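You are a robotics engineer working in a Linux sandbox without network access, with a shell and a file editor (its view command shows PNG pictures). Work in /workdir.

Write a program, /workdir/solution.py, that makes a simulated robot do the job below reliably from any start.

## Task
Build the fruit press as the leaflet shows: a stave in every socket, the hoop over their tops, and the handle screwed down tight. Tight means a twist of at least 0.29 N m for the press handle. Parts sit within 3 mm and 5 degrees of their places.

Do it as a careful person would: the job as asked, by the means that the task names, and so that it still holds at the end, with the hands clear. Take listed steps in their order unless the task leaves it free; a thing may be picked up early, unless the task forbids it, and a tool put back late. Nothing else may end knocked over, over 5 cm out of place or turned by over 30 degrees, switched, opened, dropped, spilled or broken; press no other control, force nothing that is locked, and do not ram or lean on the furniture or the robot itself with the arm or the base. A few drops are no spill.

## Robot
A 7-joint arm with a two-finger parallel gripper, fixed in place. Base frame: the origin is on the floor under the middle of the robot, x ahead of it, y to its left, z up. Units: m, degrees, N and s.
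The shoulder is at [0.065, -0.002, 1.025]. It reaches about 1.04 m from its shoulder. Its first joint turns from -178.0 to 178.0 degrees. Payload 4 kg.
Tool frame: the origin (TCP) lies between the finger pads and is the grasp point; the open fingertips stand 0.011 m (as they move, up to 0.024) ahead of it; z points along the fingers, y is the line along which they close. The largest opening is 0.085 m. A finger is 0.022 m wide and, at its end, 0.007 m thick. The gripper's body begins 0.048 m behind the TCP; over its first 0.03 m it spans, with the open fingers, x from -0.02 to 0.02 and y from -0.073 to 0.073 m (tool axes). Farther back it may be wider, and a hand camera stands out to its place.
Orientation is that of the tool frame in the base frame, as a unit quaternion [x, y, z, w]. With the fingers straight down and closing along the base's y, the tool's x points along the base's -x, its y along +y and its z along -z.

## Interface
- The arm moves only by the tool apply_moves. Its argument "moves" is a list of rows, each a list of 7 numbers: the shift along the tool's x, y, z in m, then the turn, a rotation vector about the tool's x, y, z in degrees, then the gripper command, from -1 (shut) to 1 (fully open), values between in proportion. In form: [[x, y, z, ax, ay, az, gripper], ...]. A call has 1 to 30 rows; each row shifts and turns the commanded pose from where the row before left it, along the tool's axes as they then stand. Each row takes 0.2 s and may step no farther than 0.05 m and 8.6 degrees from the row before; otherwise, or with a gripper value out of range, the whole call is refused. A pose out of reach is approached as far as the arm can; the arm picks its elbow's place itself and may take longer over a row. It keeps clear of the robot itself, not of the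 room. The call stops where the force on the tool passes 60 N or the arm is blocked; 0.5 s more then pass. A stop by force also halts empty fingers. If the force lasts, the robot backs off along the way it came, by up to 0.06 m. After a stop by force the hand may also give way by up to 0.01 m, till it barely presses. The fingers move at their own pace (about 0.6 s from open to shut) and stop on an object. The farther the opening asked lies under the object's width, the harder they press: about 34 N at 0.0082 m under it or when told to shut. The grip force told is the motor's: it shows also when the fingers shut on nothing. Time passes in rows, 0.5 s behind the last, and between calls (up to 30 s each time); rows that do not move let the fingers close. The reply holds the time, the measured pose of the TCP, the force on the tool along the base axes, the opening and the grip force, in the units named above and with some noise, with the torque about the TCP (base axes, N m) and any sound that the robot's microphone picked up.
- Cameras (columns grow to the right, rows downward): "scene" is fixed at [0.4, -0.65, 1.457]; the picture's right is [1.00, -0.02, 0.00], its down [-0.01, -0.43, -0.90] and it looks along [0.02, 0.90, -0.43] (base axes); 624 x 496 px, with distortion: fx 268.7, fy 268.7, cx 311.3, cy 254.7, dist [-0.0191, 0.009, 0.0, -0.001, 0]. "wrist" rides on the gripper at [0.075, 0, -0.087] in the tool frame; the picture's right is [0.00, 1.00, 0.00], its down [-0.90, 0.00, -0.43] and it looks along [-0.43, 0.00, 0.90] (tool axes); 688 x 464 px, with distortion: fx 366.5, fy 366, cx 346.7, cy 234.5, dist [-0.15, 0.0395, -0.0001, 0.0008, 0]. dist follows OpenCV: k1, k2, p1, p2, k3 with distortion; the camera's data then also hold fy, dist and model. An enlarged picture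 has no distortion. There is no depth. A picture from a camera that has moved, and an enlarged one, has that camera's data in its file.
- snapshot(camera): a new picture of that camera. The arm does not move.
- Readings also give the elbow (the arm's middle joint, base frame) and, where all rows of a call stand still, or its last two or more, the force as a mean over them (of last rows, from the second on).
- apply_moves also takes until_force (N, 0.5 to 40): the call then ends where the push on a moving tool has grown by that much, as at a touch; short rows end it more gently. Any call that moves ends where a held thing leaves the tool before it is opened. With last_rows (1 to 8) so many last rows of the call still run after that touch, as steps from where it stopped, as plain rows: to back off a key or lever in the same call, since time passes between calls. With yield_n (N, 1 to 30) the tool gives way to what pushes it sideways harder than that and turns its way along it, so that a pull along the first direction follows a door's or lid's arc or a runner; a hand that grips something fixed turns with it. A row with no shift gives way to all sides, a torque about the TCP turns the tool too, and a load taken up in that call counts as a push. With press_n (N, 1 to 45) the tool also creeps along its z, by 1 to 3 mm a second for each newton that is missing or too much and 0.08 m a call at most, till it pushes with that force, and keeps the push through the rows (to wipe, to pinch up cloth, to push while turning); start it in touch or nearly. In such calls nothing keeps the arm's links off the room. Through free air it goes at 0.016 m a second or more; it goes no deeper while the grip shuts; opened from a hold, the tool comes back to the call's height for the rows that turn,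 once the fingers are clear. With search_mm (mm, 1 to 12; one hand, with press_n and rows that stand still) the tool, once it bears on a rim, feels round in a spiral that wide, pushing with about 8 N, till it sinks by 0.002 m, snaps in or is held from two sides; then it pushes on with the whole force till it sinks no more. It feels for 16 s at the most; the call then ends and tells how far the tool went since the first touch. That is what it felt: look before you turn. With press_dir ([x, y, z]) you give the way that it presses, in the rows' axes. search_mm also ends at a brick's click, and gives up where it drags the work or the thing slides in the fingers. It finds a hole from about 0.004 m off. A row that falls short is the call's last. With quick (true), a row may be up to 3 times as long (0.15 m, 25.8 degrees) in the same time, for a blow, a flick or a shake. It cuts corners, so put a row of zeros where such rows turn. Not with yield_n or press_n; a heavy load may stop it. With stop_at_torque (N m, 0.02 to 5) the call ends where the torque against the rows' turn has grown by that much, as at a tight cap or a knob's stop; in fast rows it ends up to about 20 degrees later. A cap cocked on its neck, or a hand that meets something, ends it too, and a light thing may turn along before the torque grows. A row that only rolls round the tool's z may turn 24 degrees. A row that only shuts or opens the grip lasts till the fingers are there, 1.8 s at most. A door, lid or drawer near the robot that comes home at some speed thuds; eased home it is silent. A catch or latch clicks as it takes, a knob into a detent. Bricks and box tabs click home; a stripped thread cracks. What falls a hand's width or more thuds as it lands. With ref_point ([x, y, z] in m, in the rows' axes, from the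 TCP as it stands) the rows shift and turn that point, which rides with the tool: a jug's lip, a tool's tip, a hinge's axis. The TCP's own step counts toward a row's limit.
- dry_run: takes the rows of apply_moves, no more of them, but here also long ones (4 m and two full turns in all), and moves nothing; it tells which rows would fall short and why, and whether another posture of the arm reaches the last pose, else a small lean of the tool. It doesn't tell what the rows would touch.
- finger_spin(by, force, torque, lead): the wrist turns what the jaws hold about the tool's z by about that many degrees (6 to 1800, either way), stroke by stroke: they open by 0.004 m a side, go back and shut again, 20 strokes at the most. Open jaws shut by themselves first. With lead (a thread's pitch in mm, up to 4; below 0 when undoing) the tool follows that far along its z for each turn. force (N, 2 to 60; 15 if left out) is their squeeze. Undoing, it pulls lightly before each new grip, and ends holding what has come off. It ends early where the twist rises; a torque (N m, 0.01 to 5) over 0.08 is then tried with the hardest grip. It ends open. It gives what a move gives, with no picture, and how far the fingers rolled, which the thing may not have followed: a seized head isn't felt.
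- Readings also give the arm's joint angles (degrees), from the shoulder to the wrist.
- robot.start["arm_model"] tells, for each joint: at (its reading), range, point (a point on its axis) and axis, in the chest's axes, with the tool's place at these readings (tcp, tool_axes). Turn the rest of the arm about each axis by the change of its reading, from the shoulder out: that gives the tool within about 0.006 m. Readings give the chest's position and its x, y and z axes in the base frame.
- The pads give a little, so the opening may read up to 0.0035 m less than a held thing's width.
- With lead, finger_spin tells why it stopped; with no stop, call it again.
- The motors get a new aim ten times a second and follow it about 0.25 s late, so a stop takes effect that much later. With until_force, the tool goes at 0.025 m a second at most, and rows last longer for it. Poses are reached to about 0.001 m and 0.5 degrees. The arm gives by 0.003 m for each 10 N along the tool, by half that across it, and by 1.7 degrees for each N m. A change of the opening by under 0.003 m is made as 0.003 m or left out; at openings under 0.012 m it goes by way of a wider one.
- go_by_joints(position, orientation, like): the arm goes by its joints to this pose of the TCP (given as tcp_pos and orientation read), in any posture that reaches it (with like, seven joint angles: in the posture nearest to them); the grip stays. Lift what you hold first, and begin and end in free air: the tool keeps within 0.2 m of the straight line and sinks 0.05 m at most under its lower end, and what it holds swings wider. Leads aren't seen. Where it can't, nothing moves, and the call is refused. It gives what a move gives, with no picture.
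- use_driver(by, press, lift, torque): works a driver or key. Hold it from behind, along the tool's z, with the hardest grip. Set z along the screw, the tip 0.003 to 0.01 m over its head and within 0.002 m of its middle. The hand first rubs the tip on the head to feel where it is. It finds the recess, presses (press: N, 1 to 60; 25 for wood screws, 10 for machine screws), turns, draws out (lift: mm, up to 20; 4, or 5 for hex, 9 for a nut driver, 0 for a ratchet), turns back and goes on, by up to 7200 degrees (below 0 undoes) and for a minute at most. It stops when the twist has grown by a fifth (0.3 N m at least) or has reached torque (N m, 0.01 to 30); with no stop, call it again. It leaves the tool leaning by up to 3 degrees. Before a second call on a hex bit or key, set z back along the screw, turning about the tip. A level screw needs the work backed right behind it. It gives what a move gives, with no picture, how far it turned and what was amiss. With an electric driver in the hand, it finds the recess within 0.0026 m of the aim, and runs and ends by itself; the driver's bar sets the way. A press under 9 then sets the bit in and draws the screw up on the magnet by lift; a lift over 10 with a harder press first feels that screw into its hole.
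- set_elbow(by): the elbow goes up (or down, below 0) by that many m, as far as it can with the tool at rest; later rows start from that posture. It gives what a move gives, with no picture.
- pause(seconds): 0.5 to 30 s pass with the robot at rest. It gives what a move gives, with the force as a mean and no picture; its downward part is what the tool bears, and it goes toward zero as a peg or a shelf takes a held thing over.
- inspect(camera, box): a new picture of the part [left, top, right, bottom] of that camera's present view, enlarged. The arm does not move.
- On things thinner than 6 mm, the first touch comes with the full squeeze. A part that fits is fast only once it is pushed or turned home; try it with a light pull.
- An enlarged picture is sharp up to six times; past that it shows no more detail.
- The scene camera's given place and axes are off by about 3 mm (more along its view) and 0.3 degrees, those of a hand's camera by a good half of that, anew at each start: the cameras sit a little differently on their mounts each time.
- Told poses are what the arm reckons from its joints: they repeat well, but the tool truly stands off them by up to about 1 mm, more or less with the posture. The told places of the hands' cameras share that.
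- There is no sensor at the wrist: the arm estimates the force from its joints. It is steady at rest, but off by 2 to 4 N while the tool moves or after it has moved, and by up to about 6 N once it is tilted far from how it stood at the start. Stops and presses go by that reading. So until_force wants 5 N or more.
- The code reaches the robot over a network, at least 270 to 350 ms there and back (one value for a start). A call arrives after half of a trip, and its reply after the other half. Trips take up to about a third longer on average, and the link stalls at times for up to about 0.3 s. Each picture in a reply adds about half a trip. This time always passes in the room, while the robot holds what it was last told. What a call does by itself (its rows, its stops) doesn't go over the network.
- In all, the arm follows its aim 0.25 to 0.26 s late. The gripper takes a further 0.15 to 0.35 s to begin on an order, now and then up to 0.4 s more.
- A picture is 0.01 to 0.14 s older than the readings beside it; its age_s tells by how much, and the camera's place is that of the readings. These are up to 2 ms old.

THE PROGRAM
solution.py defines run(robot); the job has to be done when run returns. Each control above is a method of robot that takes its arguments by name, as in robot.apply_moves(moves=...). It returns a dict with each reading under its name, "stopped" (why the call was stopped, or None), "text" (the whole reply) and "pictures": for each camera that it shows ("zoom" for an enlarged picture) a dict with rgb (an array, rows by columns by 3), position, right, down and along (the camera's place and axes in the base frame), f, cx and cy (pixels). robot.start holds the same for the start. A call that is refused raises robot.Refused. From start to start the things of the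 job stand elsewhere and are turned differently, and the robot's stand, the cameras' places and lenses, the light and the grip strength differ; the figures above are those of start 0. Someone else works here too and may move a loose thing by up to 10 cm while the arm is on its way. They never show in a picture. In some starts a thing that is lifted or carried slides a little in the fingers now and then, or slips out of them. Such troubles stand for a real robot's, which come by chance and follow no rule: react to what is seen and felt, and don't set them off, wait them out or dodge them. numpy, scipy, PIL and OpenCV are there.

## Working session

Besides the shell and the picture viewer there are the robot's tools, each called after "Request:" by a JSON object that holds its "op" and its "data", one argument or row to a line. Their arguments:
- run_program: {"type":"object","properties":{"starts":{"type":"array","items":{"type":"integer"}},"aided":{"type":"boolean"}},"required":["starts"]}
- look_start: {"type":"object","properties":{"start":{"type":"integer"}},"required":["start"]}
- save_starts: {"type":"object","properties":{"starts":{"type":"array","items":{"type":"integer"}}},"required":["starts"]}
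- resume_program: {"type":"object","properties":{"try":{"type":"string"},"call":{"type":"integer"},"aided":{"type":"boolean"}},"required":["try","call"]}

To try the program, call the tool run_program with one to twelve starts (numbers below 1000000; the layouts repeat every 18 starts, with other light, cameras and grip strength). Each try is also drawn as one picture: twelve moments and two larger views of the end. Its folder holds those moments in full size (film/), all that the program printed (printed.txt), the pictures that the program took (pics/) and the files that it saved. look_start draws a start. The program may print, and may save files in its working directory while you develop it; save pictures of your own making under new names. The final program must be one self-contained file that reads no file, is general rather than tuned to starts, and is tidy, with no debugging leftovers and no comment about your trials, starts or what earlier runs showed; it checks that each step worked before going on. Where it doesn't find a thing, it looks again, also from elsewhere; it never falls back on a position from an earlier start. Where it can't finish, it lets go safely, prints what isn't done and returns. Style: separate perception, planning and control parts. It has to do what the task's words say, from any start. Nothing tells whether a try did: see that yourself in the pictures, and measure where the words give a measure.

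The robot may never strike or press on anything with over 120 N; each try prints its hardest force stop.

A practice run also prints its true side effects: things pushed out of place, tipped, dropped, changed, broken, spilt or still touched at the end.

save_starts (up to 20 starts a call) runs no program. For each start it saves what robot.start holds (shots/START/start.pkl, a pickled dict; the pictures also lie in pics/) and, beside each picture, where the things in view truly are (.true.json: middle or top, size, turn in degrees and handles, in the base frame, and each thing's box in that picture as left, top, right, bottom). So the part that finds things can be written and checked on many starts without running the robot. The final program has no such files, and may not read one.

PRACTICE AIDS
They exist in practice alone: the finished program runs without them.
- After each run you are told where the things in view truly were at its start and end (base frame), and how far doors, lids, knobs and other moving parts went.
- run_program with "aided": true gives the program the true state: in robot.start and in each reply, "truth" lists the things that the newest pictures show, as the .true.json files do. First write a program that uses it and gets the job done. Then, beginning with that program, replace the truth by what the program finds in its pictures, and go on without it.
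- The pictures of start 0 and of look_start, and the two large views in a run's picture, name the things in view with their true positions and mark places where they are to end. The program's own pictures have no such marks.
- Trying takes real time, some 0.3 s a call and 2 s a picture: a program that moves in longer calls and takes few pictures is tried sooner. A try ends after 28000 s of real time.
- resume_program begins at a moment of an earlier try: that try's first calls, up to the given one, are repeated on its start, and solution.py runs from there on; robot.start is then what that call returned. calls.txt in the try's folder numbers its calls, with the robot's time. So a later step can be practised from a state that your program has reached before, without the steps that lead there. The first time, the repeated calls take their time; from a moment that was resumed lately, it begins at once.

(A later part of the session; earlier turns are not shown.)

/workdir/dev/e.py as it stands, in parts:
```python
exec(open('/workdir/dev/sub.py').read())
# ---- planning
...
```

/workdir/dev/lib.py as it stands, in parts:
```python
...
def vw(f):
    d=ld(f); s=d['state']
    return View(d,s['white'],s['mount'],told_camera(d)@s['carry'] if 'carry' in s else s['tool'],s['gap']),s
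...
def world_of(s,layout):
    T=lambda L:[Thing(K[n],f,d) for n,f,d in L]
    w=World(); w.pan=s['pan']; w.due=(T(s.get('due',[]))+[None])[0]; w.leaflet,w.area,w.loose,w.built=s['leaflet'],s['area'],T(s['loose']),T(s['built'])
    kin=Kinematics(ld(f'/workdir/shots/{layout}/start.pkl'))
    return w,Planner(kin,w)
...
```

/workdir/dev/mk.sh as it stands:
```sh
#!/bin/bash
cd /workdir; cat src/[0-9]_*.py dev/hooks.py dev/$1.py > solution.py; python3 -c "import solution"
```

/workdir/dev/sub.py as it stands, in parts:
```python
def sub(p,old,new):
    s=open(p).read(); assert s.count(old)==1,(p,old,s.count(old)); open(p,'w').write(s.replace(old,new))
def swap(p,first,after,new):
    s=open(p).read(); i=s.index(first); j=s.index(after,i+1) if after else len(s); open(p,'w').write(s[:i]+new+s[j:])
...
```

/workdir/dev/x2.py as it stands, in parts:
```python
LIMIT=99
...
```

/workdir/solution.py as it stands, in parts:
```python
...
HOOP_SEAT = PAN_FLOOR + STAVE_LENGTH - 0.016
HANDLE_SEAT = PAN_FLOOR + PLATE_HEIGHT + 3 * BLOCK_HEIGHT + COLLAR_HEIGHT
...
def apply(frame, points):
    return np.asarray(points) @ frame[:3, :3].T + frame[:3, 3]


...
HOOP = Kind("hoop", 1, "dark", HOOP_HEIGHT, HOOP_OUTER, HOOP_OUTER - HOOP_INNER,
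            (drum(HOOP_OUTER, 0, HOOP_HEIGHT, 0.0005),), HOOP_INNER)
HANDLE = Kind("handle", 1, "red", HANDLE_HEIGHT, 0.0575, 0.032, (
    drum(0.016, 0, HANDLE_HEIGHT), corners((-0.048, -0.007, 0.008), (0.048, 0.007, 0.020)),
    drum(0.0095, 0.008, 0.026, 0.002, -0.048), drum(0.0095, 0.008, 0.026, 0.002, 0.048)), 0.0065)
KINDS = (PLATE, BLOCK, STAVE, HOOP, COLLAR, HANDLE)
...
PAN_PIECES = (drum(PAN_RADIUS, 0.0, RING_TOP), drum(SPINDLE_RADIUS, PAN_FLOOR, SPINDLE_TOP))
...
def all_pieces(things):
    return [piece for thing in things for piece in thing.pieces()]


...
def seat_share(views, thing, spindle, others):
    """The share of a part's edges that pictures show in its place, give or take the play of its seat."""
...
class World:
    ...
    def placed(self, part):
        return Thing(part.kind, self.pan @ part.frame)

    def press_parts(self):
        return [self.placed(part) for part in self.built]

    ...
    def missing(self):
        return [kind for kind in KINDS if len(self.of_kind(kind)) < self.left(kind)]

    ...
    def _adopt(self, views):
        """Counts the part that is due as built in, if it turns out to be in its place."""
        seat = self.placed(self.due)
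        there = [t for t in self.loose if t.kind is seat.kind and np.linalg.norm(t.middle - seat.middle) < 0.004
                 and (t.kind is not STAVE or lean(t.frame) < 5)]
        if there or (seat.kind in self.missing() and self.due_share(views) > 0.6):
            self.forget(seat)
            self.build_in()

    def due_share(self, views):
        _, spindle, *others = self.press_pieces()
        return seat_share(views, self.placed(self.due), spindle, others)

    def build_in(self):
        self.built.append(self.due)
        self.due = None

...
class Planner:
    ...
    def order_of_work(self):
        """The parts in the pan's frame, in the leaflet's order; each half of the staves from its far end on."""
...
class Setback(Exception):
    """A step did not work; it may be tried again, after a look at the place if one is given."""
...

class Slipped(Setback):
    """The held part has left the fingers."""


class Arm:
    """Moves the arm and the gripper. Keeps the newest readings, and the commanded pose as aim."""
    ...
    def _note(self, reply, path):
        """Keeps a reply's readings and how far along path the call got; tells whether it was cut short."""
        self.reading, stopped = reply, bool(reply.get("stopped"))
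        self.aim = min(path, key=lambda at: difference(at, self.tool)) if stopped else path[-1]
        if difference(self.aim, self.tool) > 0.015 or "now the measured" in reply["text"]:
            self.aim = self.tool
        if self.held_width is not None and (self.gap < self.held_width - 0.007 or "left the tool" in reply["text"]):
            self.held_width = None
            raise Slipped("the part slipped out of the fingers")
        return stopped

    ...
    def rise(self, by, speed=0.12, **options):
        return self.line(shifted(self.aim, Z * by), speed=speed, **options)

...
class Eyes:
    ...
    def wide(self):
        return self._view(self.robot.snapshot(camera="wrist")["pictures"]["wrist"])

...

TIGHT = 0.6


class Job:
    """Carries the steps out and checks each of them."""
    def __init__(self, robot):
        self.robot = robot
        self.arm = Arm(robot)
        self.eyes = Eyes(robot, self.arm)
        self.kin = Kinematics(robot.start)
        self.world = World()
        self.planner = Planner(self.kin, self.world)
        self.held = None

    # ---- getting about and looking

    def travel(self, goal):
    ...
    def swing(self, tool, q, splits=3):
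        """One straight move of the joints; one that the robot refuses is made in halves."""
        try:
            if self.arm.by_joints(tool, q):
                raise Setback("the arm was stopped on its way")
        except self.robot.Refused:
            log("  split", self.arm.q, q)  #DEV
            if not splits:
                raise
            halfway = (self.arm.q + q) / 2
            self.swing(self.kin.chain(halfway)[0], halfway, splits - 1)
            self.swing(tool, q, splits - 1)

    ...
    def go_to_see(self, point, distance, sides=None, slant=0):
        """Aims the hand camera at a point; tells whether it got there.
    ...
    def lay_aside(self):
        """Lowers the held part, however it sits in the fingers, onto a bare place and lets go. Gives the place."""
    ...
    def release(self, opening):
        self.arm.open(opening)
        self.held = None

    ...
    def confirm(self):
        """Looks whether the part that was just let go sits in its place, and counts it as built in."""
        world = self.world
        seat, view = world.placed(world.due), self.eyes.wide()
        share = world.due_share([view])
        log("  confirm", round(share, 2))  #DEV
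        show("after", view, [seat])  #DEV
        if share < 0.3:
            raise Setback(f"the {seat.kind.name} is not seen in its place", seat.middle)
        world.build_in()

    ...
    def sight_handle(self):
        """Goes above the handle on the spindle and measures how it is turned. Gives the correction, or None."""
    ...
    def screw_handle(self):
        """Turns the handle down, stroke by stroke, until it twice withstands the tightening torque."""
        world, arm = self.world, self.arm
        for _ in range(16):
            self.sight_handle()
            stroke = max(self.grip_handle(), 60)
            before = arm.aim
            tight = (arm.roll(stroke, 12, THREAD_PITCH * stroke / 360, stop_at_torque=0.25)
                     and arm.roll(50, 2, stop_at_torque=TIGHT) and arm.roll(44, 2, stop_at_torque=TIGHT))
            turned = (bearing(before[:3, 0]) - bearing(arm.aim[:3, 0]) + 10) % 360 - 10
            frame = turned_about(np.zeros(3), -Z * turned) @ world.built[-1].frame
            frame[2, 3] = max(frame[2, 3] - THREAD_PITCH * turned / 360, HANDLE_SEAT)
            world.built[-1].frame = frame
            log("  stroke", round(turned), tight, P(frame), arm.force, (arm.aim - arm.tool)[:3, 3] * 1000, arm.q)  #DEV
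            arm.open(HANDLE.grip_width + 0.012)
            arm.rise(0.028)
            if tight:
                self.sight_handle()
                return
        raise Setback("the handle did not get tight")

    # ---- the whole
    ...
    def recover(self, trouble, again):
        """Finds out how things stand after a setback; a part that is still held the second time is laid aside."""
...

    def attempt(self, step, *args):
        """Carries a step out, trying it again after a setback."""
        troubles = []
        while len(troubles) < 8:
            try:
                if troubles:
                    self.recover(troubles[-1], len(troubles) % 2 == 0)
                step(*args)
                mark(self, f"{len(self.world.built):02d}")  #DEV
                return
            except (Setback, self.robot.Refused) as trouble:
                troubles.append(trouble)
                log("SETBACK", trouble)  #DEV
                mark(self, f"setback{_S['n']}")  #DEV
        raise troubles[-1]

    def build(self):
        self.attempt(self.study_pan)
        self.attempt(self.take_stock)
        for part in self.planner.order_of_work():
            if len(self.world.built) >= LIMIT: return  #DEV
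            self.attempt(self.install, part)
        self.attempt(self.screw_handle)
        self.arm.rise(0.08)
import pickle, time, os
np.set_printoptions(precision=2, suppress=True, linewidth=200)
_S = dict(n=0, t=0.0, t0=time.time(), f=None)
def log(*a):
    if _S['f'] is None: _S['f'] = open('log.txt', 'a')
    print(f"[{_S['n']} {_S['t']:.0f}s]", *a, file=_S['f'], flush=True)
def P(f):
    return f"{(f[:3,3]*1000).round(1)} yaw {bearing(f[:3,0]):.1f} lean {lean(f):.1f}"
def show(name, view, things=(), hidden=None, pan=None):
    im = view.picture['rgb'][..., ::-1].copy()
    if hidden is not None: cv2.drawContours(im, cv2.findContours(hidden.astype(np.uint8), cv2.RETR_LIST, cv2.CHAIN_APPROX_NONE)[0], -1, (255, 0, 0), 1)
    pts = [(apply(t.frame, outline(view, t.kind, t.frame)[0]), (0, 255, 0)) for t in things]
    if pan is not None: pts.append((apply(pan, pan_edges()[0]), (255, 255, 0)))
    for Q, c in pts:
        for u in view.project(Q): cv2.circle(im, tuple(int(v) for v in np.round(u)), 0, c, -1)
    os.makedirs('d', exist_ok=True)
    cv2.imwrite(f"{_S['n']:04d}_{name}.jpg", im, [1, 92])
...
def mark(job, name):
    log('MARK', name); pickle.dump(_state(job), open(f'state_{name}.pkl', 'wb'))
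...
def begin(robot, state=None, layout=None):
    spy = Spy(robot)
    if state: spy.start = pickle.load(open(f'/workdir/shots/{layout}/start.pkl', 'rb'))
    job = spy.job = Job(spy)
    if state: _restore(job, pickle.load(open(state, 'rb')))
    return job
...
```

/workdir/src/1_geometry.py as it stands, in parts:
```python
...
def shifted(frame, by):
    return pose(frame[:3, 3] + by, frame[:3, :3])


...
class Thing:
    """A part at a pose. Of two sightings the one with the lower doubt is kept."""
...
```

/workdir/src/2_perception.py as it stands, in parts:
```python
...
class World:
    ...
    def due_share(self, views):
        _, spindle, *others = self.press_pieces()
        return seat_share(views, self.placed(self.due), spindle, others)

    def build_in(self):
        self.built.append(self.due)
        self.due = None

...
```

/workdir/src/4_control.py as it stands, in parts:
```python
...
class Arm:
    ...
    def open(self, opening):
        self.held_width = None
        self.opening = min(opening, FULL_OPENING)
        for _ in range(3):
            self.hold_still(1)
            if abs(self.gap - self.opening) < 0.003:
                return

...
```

View /workdir/runs/023_start10/film.png

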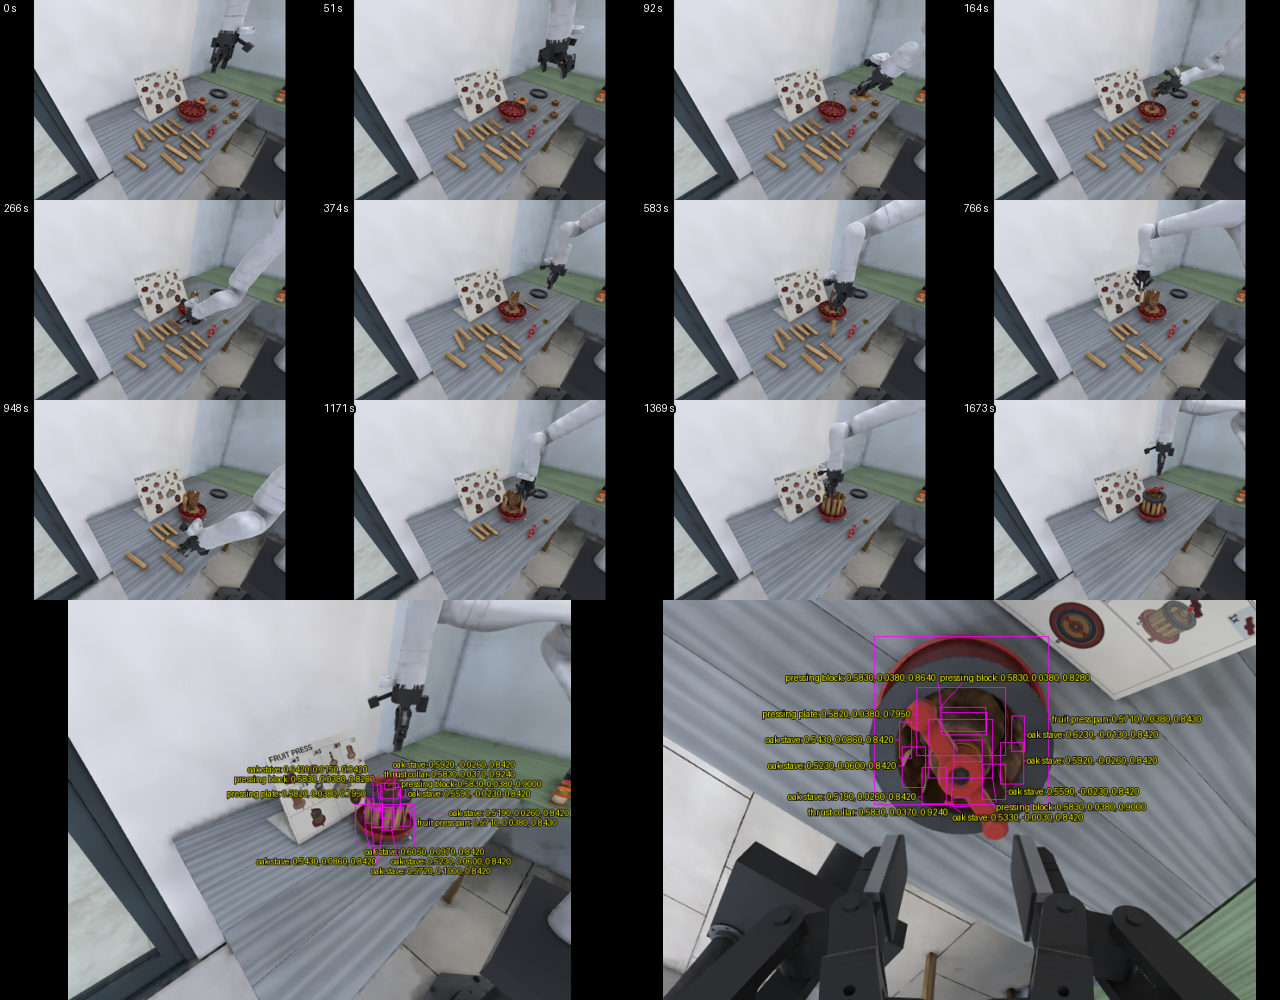

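```bash
cd /workdir && cat dev/lib.py dev/sub.py && cat src/1_geometry.py | sed -n 1,60p
```

```text
import glob,pickle,json,sys,time
for _f in sorted(glob.glob('/workdir/src/[0-9]_*.py')): exec(compile(open(_f).read(),_f,'exec'))
np.set_printoptions(precision=2,suppress=True,linewidth=170)
def ld(f):
    d=pickle.load(open(f,'rb'))
    if 'png' in d: d['rgb']=cv2.imdecode(d['png'],1)
    return d
def draw(view,things=(),hidden=None,pan=None,im=None):
    im=view.picture['rgb'][...,::-1].copy() if im is None else im
    if hidden is not None: cv2.drawContours(im,cv2.findContours(hidden.astype(np.uint8),cv2.RETR_LIST,cv2.CHAIN_APPROX_NONE)[0],-1,(255,0,0),1)
    pts=[apply(t.frame,outline(view,t.kind,t.frame)[0]) for t in things]
    if pan is not None: pts.append(apply(pan,pan_edges()[0]))
    for P in pts:
        for u in view.project(P): cv2.circle(im,tuple(int(v) for v in np.round(u)),0,(0,255,0),-1)
    for t in things: cv2.putText(im,t.kind.name[:2],tuple(int(v) for v in view.project(t.middle)),0,0.4,(255,255,0),1)
    return im
def sheet(ims,cols,name='m',s=1.0):
    H=max(i.shape[0] for i in ims); W=max(i.shape[1] for i in ims)
    ims=[np.pad(i,((0,H-i.shape[0]),(0,W-i.shape[1]),(0,0))) for i in ims]
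    ims+= [0*ims[0]]*(-len(ims)%cols)
    im=np.vstack([np.hstack(ims[i:i+cols]) for i in range(0,len(ims),cols)])
    cv2.imwrite(f'/workdir/pics/{name}.png',cv2.resize(im,None,fx=s,fy=s,interpolation=cv2.INTER_AREA))
def truth(s):
    th={}
    for c in ['scene','wrist']:
        for t in json.load(open(f'/workdir/shots/{s}/pics/000_{c}.true.json'))['things']: th[(t['name'],tuple(t['centre']))]=t
    return list(th.values())
K={k.name:k for k in KINDS}
def vw(f):
    d=ld(f); s=d['state']
    return View(d,s['white'],s['mount'],told_camera(d)@s['carry'] if 'carry' in s else s['tool'],s['gap']),s
def dhold(a,b,gap):
    pads=Z*(fingertip(gap)-0.01); d=a@inverse(b); return np.r_[(apply(d,pads)-pads)*1000,turn_vector(d[:3,:3])]
def world_of(s,layout):
    T=lambda L:[Thing(K[n],f,d) for n,f,d in L]
    w=World(); w.pan=s['pan']; w.due=(T(s.get('due',[]))+[None])[0]; w.leaflet,w.area,w.loose,w.built=s['leaflet'],s['area'],T(s['loose']),T(s['built'])
    kin=Kinematics(ld(f'/workdir/shots/{layout}/start.pkl'))
    return w,Planner(kin,w)
def plot(w,hands=(),extra=(),size=500):
    c=w.pan[:2,3]; k=size/1.3; im=np.full((size,size,3),255,np.uint8)
    px=lambda P:np.round(np.stack([size/2-(P[...,1]-c[1])*k,size*0.4-(P[...,0]-c[0])*k],-1)).astype(np.int32)
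    def poly(P,col,fill=False):
        h=cv2.convexHull(px(P)); cv2.fillPoly(im,[h],col) if fill else cv2.polylines(im,[h],True,col,1)
    if w.area is not None: poly(w.area[:,0],(200,200,200))
    for P in w.press_pieces(): poly(P,(0,0,200))
    for t in w.loose:
        for P in t.pieces(): poly(P,(40,110,160),True)
    if w.leaflet is not None: poly(apply(w.leaflet,corners((0,-.21,0),(.17,.21,0))),(0,160,0))
    for tool,gap in hands:
        for sd in hand_solids(gap): poly(apply(tool,sd.vertices()),(80,80,80))
    for t in extra:
        for P in t.pieces(): poly(P,(255,0,0),True)
    cv2.circle(im,tuple(int(v) for v in px(np.array([0.06,0]))),12,(0,0,0),1)
    return im
def last(run,s,first=False):
    fs=sorted(glob.glob(f'/workdir/runs/{run}_start{s}/state_setback*.pkl'),key=lambda f:int(f.split('setback')[1][:-4]))
    st=ld(fs[0 if first else -1]); w,pl=world_of(st,s%18); held=[Thing(K[n],f) for n,f,_ in st['held']]
    return st,w,pl,(held+[None])[0]
def log(*a): print(*a)
def P(f): return f"{(f[:3,3]*1000).round(1)} yaw {bearing(f[:3,0]):.1f} lean {lean(f):.1f}"
def sub(p,old,new):
    s=open(p).read(); assert s.count(old)==1,(p,old,s.count(old)); open(p,'w').write(s.replace(old,new))
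def swap(p,first,after,new):
    s=open(p).read(); i=s.index(first); j=s.index(after,i+1) if after else len(s); open(p,'w').write(s[:i]+new+s[j:])
G,P,L,C,J=[f'/workdir/src/{n}.py' for n in ('1_geometry','2_perception','3_planning','4_control','5_job')]
"""Builds the fruit press in the leaflet's order: plate, blocks, staves, hoop, collar, handle.

The file has five parts: geometry (the kit's and the hand's shapes), perception, planning,
control, and the job itself. Lengths are in m, angles in degrees, poses are 4 x 4 matrices.
"""
import itertools
from dataclasses import dataclass
from functools import lru_cache

import cv2
import numpy as np
from scipy.ndimage import gaussian_filter1d, map_coordinates
from scipy.spatial.transform import Rotation

# =====================================================================================
# Geometry
# =====================================================================================

MM = 0.001
X, Y, Z = np.eye(3)

STAVE_WIDTH, STAVE_THICK, STAVE_LENGTH = 0.022, 0.012, 0.125
SOCKETS, SOCKET_CIRCLE, SOCKET_WIDTH, SOCKET_THICK = 12, 0.064, 0.0227, 0.0127
PAN_LEGS, PAN_FLOOR, PAN_RADIUS = 0.030, 0.040, 0.099
RING_TOP, RING_RADIUS = 0.058, 0.0753
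RIM_TOP, RIM_INNER = 0.054, 0.0949
SPINDLE_TOP, SPINDLE_RADIUS, THREAD_PITCH, THREAD_LENGTH = 0.207, 0.006, 0.002, 0.008
PLATE_HEIGHT, BLOCK_HEIGHT, COLLAR_HEIGHT, HANDLE_HEIGHT = 0.030, 0.036, 0.012, 0.024
HOOP_OUTER, HOOP_INNER, HOOP_HEIGHT, HOOP_LIP = 0.075, 0.052, 0.020, 0.0075
HOOP_SEAT = PAN_FLOOR + STAVE_LENGTH - 0.016
HANDLE_SEAT = PAN_FLOOR + PLATE_HEIGHT + 3 * BLOCK_HEIGHT + COLLAR_HEIGHT
PLATE_HUB_RADIUS = 0.020
LEAFLET_WIDTH, LEAFLET_DEPTH, LEAFLET_HEIGHT = 0.42, 0.17, 0.265
PAD_HALF_WIDTH = 0.011
FULL_OPENING = 0.085
CAMERA_PLACE = np.array([0.075, 0.0, -0.0875])


def unit(v):
    v = np.asarray(v, float)
    return v / np.maximum(np.linalg.norm(v, axis=-1, keepdims=True), 1e-12)


def wrap(angle, period=360.0):
    return (angle + period / 2) % period - period / 2


def bearing(v):
    return float(np.degrees(np.arctan2(v[1], v[0])))


def direction(angle):
    a = np.radians(angle)
    return np.stack([np.cos(a), np.sin(a), np.zeros_like(a)], -1)


def turn(vector):
    """Rotation matrix of a rotation vector in degrees."""
    return cv2.Rodrigues(np.radians(np.asarray(vector, float)))[0]
```

```bash
cd /workdir && sed -n 60,329p src/1_geometry.py
```

```text
def turn_vector(rotation):
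    return Rotation.from_matrix(rotation).as_rotvec(degrees=True)


def pose(place=(0, 0, 0), rotation=np.eye(3)):
    out = np.eye(4)
    out[:3, :3], out[:3, 3] = rotation, place
    return out


def inverse(frame):
    return pose(-frame[:3, :3].T @ frame[:3, 3], frame[:3, :3].T)


def apply(frame, points):
    return np.asarray(points) @ frame[:3, :3].T + frame[:3, 3]


def shifted(frame, by):
    return pose(frame[:3, 3] + by, frame[:3, :3])


def turned_about(point, vector):
    """The motion that turns space by a rotation vector about a point."""
    rotation = turn(vector)
    return pose(point - rotation @ point, rotation)


def rigid(frame):
    """The nearest pose with square axes."""
    u, _, vt = np.linalg.svd(frame[:3, :3])
    return pose(frame[:3, 3], u @ vt)


def between(a, b, count):
    """Evenly spaced poses from a (left out) to b."""
    shift, spin = b[:3, 3] - a[:3, 3], turn_vector(a[:3, :3].T @ b[:3, :3])
    return [pose(a[:3, 3] + shift * s, a[:3, :3] @ turn(spin * s)) for s in np.linspace(0, 1, count + 1)[1:]]


def difference(a, b):
    """How far two poses differ; a degree counts about as a millimetre."""
    return float(np.linalg.norm((a - b)[:3] * [0.04, 0.04, 0.04, 1]))


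def apart(a, b):
    """Level distance between two poses."""
    return float(np.linalg.norm(a[:2, 3] - b[:2, 3]))


def lean(frame):
    """Angle between a pose's z and the vertical."""
    return float(np.degrees(np.arccos(np.clip(frame[2, 2], -1, 1))))


def attitude(heading, tilt=0.0):
    """Tool axes with the camera toward heading and the fingers raised by tilt toward it."""
    return turn(Z * heading) @ turn(-Y * tilt) @ np.diag([1.0, -1.0, -1.0])


def circle(radius, height, count=48):
    return direction(np.arange(count) * 360 / count) * radius + Z * height


def drum(radius, low, high, bevel=0.001, at=0.0):
    rings = [(radius - bevel, low), (radius, low + bevel), (radius, high - bevel), (radius - bevel, high)]
    return np.vstack([circle(r, z) for r, z in rings]) + X * at


def corners(low, high):
    return np.array(list(itertools.product(*zip(low, high))), float)


@dataclass(frozen=True, eq=False)
class Kind:
    """A kind of part, made of convex pieces. Its origin is the middle of its foot; built in, its z points up."""
    name: str
    count: int
    colour: str
    height: float
    radius: float
    grip_width: float
    pieces: tuple
    bore: float = 0.0

    @property
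    def middle(self):
        return Z * self.height / 2

    @property
    def rests(self):
        """The rotations with which it stands firm and ready for use; a stave may also lie."""
        ways = [0 * X, 180 * X, 90 * X, 270 * X, 90 * Y, 270 * Y]
        return [turn(way) for way in ways[:{"stave": 6, "block": 2, "collar": 2}.get(self.name, 1)]]


STAVE = Kind("stave", SOCKETS, "wood", STAVE_LENGTH, 0.0125, STAVE_WIDTH, (np.vstack([
    corners((-0.011, -0.006, 0.003), (0.011, 0.006, STAVE_LENGTH - 0.003)),
    corners((-0.0095, -0.0045, 0.0), (0.0095, 0.0045, STAVE_LENGTH))]),))
PLATE = Kind("plate", 1, "wood", PLATE_HEIGHT, 0.051, 0.040, (drum(0.051, 0, 0.014),), 0.0068)
BLOCK = Kind("block", 3, "wood", BLOCK_HEIGHT, 0.025, 0.050, (drum(0.025, 0, BLOCK_HEIGHT, 0.002),), 0.0068)
COLLAR = Kind("collar", 1, "wood", COLLAR_HEIGHT, 0.016, 0.032, (drum(0.016, 0, COLLAR_HEIGHT),), 0.0067)
HOOP = Kind("hoop", 1, "dark", HOOP_HEIGHT, HOOP_OUTER, HOOP_OUTER - HOOP_INNER,
            (drum(HOOP_OUTER, 0, HOOP_HEIGHT, 0.0005),), HOOP_INNER)
HANDLE = Kind("handle", 1, "red", HANDLE_HEIGHT, 0.0575, 0.032, (
    drum(0.016, 0, HANDLE_HEIGHT), corners((-0.048, -0.007, 0.008), (0.048, 0.007, 0.020)),
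    drum(0.0095, 0.008, 0.026, 0.002, -0.048), drum(0.0095, 0.008, 0.026, 0.002, 0.048)), 0.0065)
KINDS = (PLATE, BLOCK, STAVE, HOOP, COLLAR, HANDLE)
HOOP_SECTORS = tuple(np.array([direction(a + b) * r + Z * z for b in (0, 15) for r, z in (
    (HOOP_INNER, HOOP_LIP), (HOOP_INNER, HOOP_HEIGHT), (HOOP_OUTER, 0), (HOOP_OUTER, HOOP_HEIGHT))])
    for a in range(0, 360, 15))
PAN_PIECES = (drum(PAN_RADIUS, 0.0, RING_TOP), drum(SPINDLE_RADIUS, PAN_FLOOR, SPINDLE_TOP))


def socket_pose(index):
    """Where a stave stands, in the pan's frame; the pan's x points away from its spout."""
    angle = (index + 0.5) * 360 / SOCKETS
    return pose(direction(angle) * SOCKET_CIRCLE + Z * PAN_FLOOR, turn(Z * (angle + 90)))


def fingertip(gap):
    """How far the fingertips stand ahead of the TCP; they swing on links as they close."""
    return float(np.sqrt(0.05715 ** 2 - (gap / 2 - 0.005) ** 2) - 0.0326)


@dataclass(frozen=True, eq=False)
class Solid:
    """A box, or a cylinder about its z, and the extra room that it is to be given."""
    frame: np.ndarray
    half: np.ndarray
    round: bool = False
    margin: float = 0.0

    @staticmethod
    def between(low, high, **more):
        low, high = np.array(low) * MM, np.array(high) * MM
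        return Solid(pose((low + high) / 2), abs(high - low) / 2, **more)

    def vertices(self):
        if self.round:
            return apply(self.frame, np.vstack([circle(self.half[0], s * self.half[2], 16) for s in (-1, 1)]))
        return apply(self.frame, corners(-self.half, self.half))

    def distance(self, points):
        local = abs((points - self.frame[:3, 3]) @ self.frame[:3, :3])
        if self.round:
            out = np.stack([np.hypot(local[:, 0], local[:, 1]), local[:, 2]], -1) - self.half[1:]
        else:
            out = local - self.half
        return np.linalg.norm(np.maximum(out, 0), axis=-1) + np.minimum(out.max(-1), 0) - self.margin


@lru_cache(maxsize=None)
def _hand_solids(gap_mm):
    g, tip = gap_mm / 2, fingertip(gap_mm * MM) / MM
    solids = []
    for s in (-1, 1):
        solids += [Solid.between((-11, s * g, tip - 6), (11, s * (g + 7), tip)),
                   Solid.between((-11, s * g, tip - 38), (11, s * (g + 12), tip - 6)),
                   Solid.between((-14, s * g, tip - 50), (14, s * (g + 26), tip - 34)),
                   Solid.between((-19, s * g / 2, tip - 66), (19, s * min(g + 39.5, 73), tip - 48))]
    span = 58 + 0.36 * g
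    return tuple(solids + [
        Solid.between((-20, -span, -94), (20, span, -42)),
        Solid.between((-39, -39, -130), (39, 39, -92), round=True, margin=0.003),
        Solid.between((-47, -47, -310), (47, 47, -130), round=True, margin=0.005),
        Solid(pose((0.0715, 0, -0.090), turn(-Y * 25.5)), np.array([0.0105, 0.022, 0.0115]), margin=0.005),
        Solid.between((30, -9, -116), (62, 9, -92), margin=0.003),
        Solid.between((-51, -18, -109), (-28, 18, -75), margin=0.004),
        Solid.between((30, -48, -153), (72, 48, -124), margin=0.005)])


def hand_solids(gap):
    """The gripper, its cameras and the wrist, in the tool frame."""
    return _hand_solids(int(round(gap / MM)))


def hand_in_sight(gap):
    """The convex pieces of the gripper that its own camera sees, in the tool frame."""
    g, tip = gap / 2 / MM, fingertip(gap) / MM
    finger = [corners((-11, g, tip - 38), (11, g + 7.5, tip)),
              np.vstack([corners((-8, g + 6, tip - 10), (8, g + 10, tip - 8)),
                         corners((-8, g + 6, tip - 38), (8, g + 15, tip - 26))]),
              np.vstack([corners((-14, g + 3, tip - 46), (17, g + 15, tip - 38)),
                         corners((-14, 12, -70), (19.5, 20, -60))]),
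              np.vstack([corners((-12, g + 10, tip - 52), (12, g + 31, tip - 42)),
                         corners((-12, 40, -75), (12, 56 + 0.4 * g, -65))])]
    return [corners((-17, -40, -70), (17, 40, -51)) * MM] + [p * [1, s, 1] * MM for p in finger for s in (-1, 1)]


def part_solids(kind, frame):
    """A part's pieces as solids, with the part at the given pose."""
    solids = []
    for piece in kind.pieces:
        low, high = piece.min(0), piece.max(0)
        solids.append(Solid(frame @ pose((low + high) / 2), (high - low) / 2, round=len(piece) > 16))
    return tuple(solids)


@lru_cache(maxsize=None)
def skin(kind):
    """Points about 6 mm apart on a part's surface; with no kind, on the pan's."""
    def tube(inner, outer, low, high):
        rings = [(r, z) for r in spaced(inner, outer) for z in (low, high)]
        rings += [(outer, z) for z in spaced(low, high)[1:-1]]
        return [circle(r, z, max(1, int(r / MM))) for r, z in rings]

    def spaced(low, high):
        return np.linspace(low, high, 2 + int((high - low) / 0.0065))

    if kind is None:
        return np.vstack(tube(0.09, PAN_RADIUS, PAN_LEGS, RIM_TOP) + tube(0.055, RING_RADIUS, RING_TOP, RING_TOP)
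                         + tube(0, SPINDLE_RADIUS, PAN_FLOOR, SPINDLE_TOP)
                         + [circle(PAN_RADIUS, 0.012, 90), corners((-0.123, -0.005, 0.02), (-0.11, 0.005, 0.042))])
    if kind in (STAVE, HANDLE):
        low, high = np.vstack(kind.pieces).min(0), np.vstack(kind.pieces).max(0)
        return np.array(list(itertools.product(*map(spaced, low, high))))
    if kind is PLATE:
        return np.vstack(tube(0.02, kind.radius, 0, 0.014) + tube(kind.bore, 0.02, 0.014, kind.height))
    return np.vstack(tube(kind.bore, kind.radius, 0, kind.height))


@dataclass(eq=False)
class Thing:
    """A part at a pose. Of two sightings the one with the lower doubt is kept."""
    kind: Kind
    frame: np.ndarray
    doubt: float = 0.0

    @property
    def middle(self):
        return apply(self.frame, self.kind.middle)

    def pieces(self):
        """Convex pieces that together fill the part."""
        return [apply(self.frame, piece) for piece in (HOOP_SECTORS if self.kind is HOOP else self.kind.pieces)]

    def flipped(self):
        """The same part with its other end called its foot."""
        return Thing(self.kind, self.frame @ turned_about(self.kind.middle, X * 180), self.doubt)

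    def right_way_up(self):
        return self.flipped() if len(self.kind.rests) > 1 and self.frame[2, 2] < 0 else self


def all_pieces(things):
    return [piece for thing in things for piece in thing.pieces()]


def resting(kind, rotation, middle, table):
    """The pose of a part that lies on the table with its middle over the given point."""
    frame = pose(middle - rotation @ kind.middle, rotation)
    return shifted(frame, Z * (table - min(apply(frame, piece)[:, 2].min() for piece in kind.pieces)))


def settled(thing, table):
    """A part's pose if it settled on the table, on the nearest of its rests."""
    kind, rotation = thing.kind, thing.frame[:3, :3]
    up = max((rotation @ rest[2] for rest in kind.rests), key=lambda v: v[2])
    level = turn(unit(np.cross(up, Z) + X * 1e-9) * np.degrees(np.arccos(np.clip(up[2], -1, 1))))
    return resting(kind, level @ rotation, thing.middle, table)


def askew(thing, table):
    """Whether a part is propped up on something or has fallen over."""
    return abs(apply(settled(thing, table) - thing.frame, np.vstack(thing.kind.pieces))[:, 2]).max() > 0.007
```

```bash
cd /workdir && cat > dev/t.py <<'EOF'
exec(open('/workdir/dev/lib.py').read())
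def log(*a): pass
import collections
res=collections.defaultdict(list)
for s in (1,2,3,5,10,13,15,16,17):
    fs=sorted(glob.glob(f'/workdir/runs/023_start{s}/*_after.jpg'))
    vs=[vw(f.replace('_after.jpg','.pkl')) for f in fs]
    ws=[world_of(st,s)[0] for v,st in vs]
    dues=[w.due for w in ws]
    for i,((v,st),w) in enumerate(zip(vs,ws)):
        name=f"{dues[i].kind.name}{i if i<4 else ''}"
        res[name,'pos'].append(w.due_share([v]))
        w.due=Thing(dues[i].kind,shifted(dues[i].frame,-Z*0.012)); res[name,'high12'].append(w.due_share([v]))
        if i+1<len(dues):
            w.due=dues[i]; w.build_in(); w.due=dues[i+1]
            res[f"{dues[i+1].kind.name}{i+1 if i+1<4 else ''}",'absent'].append(w.due_share([v]))
for k in sorted(res): print(k,len(res[k]),np.percentile(res[k],[0,10,50,90,100]))
EOF
python3 dev/t.py
```

```text
('block1', 'absent') 9 [0.11 0.15 0.2  0.25 0.25]
('block1', 'high12') 9 [0.25 0.25 0.39 0.47 0.48]
('block1', 'pos') 9 [0.79 0.79 0.86 0.88 0.88]
('block2', 'absent') 9 [0.25 0.29 0.41 0.47 0.51]
('block2', 'high12') 9 [0.18 0.32 0.36 0.53 0.53]
('block2', 'pos') 9 [0.55 0.6  0.7  0.79 0.83]
('block3', 'absent') 9 [0.29 0.33 0.4  0.46 0.47]
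('block3', 'high12') 9 [0.23 0.25 0.35 0.41 0.44]
('block3', 'pos') 9 [0.72 0.72 0.86 0.91 0.92]
('collar', 'absent') 9 [0.   0.   0.   0.09 0.12]
('collar', 'high12') 9 [0.13 0.16 0.23 0.26 0.34]
('collar', 'pos') 9 [0.73 0.78 0.88 0.98 0.98]
('handle', 'absent') 9 [0.19 0.19 0.25 0.28 0.33]
('handle', 'high12') 9 [0.38 0.39 0.41 0.47 0.49]
('handle', 'pos') 9 [0.84 0.84 0.91 0.95 0.97]
('hoop', 'absent') 9 [0.1  0.11 0.12 0.15 0.17]
('hoop', 'high12') 9 [0.2  0.22 0.25 0.31 0.35]
('hoop', 'pos') 9 [0.84 0.87 0.92 0.95 0.96]
('plate0', 'high12') 9 [0.13 0.13 0.21 0.29 0.31]
('plate0', 'pos') 9 [0.72 0.76 0.84 0.86 0.87]
('stave', 'absent') 108 [0.02 0.05 0.19 0.35 0.52]
('stave', 'high12') 108 [0.3  0.4  0.53 0.6  0.66]
('stave', 'pos') 108 [0.69 0.79 0.88 0.93 0.96]
```

```bash
cd /workdir && cp -r src src_bak5 && cat > dev/ed.py <<'EOF'
exec(open('/workdir/dev/sub.py').read())
sub(J,'if share < 0.3:','if share < IN_PLACE:')
sub(J,'TIGHT = 0.6\n','''TIGHT = 0.6  # N m; twice what is asked, as the arm only estimates the twist
IN_PLACE = 0.45  # the share of a part's edges that a picture must show in its seat
''')
sub(C,'''    @property
    def twist(self):
        return float(self.reading["moment"][2])

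''','')
sub(C,'''    @property
    def force(self):
        return np.array(self.reading.get("mean force") or self.reading["force"], float)

''','''    force = property(lambda self: np.array(self.reading.get("mean force") or self.reading["force"], float))  #DEV
''')
sub(C,'''class Slipped(Setback):
    """The held part has left the fingers."""


''','')
sub(C,'raise Slipped(','raise Setback(')
sub(P,'''        if there or (seat.kind in self.missing() and self.due_share(views) > 0.6):''','''        if there or (seat.kind in self.missing() and self.share_seen(views, self.due) > 0.6):''')
swap(P,'    def due_share(self','    def build_in','''    def share_seen(self, views, part):
        """The share of its edges that pictures show of a part in its place in the press."""
        others = all_pieces(self.placed(other) for other in self.built if other is not part)
        return seat_share(views, self.placed(part), apply(self.pan, PAN_PIECES[1]), others)

''')
sub(J,'world.due_share([view])','world.share_seen([view], world.due)')
sub(J,'''        self.held = None

    # ---- getting about''','''        self.held = None
        self.tight = False

    # ---- getting about''')
sub(J,'''            if tight:
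                self.sight_handle()
                return
        raise Setback("the handle did not get tight")
''','''            if tight and frame[2, 3] > HANDLE_SEAT + 0.003:
                raise Setback("the handle binds above its seat")
            if tight:
                self.tight = True
                self.sight_handle()
                return
        raise Setback("the handle did not get tight")

    def inspect_press(self):
        """Takes the hand clear, and looks from the side whether hoop and handle sit in their places."""
        world = self.world
        if self.go_to_see(apply(world.pan, Z * HOOP_SEAT), 0.3, None, 45):
            view = self.eyes.wide()
            show("final", view, world.press_parts()[-3:])  #DEV
            log("final", np.array([world.share_seen([view], part) for part in world.built]))  #DEV
            for part in world.built:
                if part.kind in (HOOP, HANDLE) and world.share_seen([view], part) < IN_PLACE:
                    raise Setback(f"the last look does not show the {part.kind.name} in its place")
''')
swap(J,'    def attempt(self',None,'''    def attempt(self, step, *args):
        """Carries a step out, trying it again after a setback or a picture that made no sense."""
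        troubles = []
        while len(troubles) < 8:
            try:
                if troubles:
                    self.recover(troubles[-1], len(troubles) % 2 == 0)
                step(*args)
                mark(self, f"{len(self.world.built):02d}")  #DEV
                return
            except (Setback, self.robot.Refused, ValueError, IndexError, cv2.error) as trouble:
                troubles.append(trouble)
                log("SETBACK", trouble if isinstance(trouble, Setback) else __import__("traceback").format_exc())  #DEV
                mark(self, f"setback{_S['n']}")  #DEV
        raise troubles[-1]

    def build(self):
        self.attempt(self.study_pan)
        self.attempt(self.take_stock)
        for part in self.planner.order_of_work():
            if len(self.world.built) >= LIMIT: return  #DEV
            self.attempt(self.install, part)
        self.attempt(self.screw_handle)
        self.arm.rise(0.06)
        self.inspect_press()

    def withdraw(self):
        """Sets down whatever is held and takes the hand clear."""
        with suppress(Exception):
            self.attempt(lambda: self.held and self.lay_aside())
        with suppress(Exception):
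            if self.held:
                self.arm.rise(self.world.table + 0.03 - self.arm.aim[2, 3], speed=0.025, until_force=6)
                self.release(self.arm.gap + 0.012)
            self.arm.rise(0.08, speed=0.025, until_force=10)

    def undone(self):
        left = [f"{self.world.left(kind)} x {kind.name}" for kind in KINDS if self.world.left(kind)]
        return left + ([] if self.tight else ["tightening the handle"]) + ["the last check"]


def run(robot):
    job = Job(robot)
    try:
        job.build()
        print("The press is built and its handle is tight.")
    except Exception as trouble:
        job.withdraw()
        print(f"Stopped: {trouble}. Not done: {', '.join(job.undone())}.")
''')
sub(G,'import itertools\n','import itertools\nfrom contextlib import suppress\n')
EOF
python3 dev/ed.py && cat > dev/x1.py <<'EOF'
def run(robot):
    job=begin(robot); log('wall',time.strftime('%H:%M:%S'))
    try: job.build()
    except Exception as e:
        import traceback; log('GAVE UP',traceback.format_exc()); job.withdraw(); print('GAVE UP',repr(e),job.undone())
    log('END wall',time.strftime('%H:%M:%S'),'cpu',time.process_time())
    print('built',len(job.world.built))
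EOF
cat > dev/fin.sh <<'EOF'
#!/bin/bash
cd /workdir; cat src/[0-9]_*.py | grep -v '#DEV$' > solution.py; python3 -c "import solution"; wc solution.py
EOF
grep -n "due_share\|Slipped" src/*.py dev/x*.py; bash dev/fin.sh; bash dev/mk.sh x1; cat dev/x2.py dev/slips.py
```

```text
  2338  13902 115210 solution.py
LIMIT=99
def run(robot):
    job=begin(robot,'/workdir/runs/023_start7/state_setback481.pkl',7)
    job.attempt(job.install,job.world.due)
import glob,re,sys,numpy as np
for d in sorted(sum([glob.glob(f'/workdir/runs/{r}_*') for r in sys.argv[1:]],[])):
    try: tr={int(l.split()[0]):l for l in open(d+'/trace.txt')}
    except: continue
    take=None
    for l in open(d+'/log.txt'):
        m=re.match(r'\[(\d+) (\d+)s\] (.*)',l)
        if not m: continue
        n=int(m[1])
        if m[3].startswith('take'): take=m[3][5:36]
        if 'left the tool' in l:
            g=max(k for k in tr if k<n and "(1, [0.0, 0.0, 0.0, 0.0, 0.0, 0.0], -1.0)" in tr[k].replace('-0.0,','0.0,').replace('-0.0]','0.0]'))
            pos=lambda k:np.array(eval(tr[k].split('-> ')[1].split(']')[0]+']'))
            print(d[-11:],n,'SLIP',take,'after',round(float(tr[n].split()[1])-float(tr[g].split()[1]),1),'s',((pos(n)-pos(g))*1000).round())
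        if m[3].startswith('  hold'):
            v=[float(x) for x in re.findall(r'-?\d+\.?\d*',m[3])]
            if np.hypot(v[0],v[2])>3.2 or abs(v[4])>2.5 or v[6]<0.7: print(d[-11:],n,'slide',take,v[0],v[2],v[4],v[6])
```

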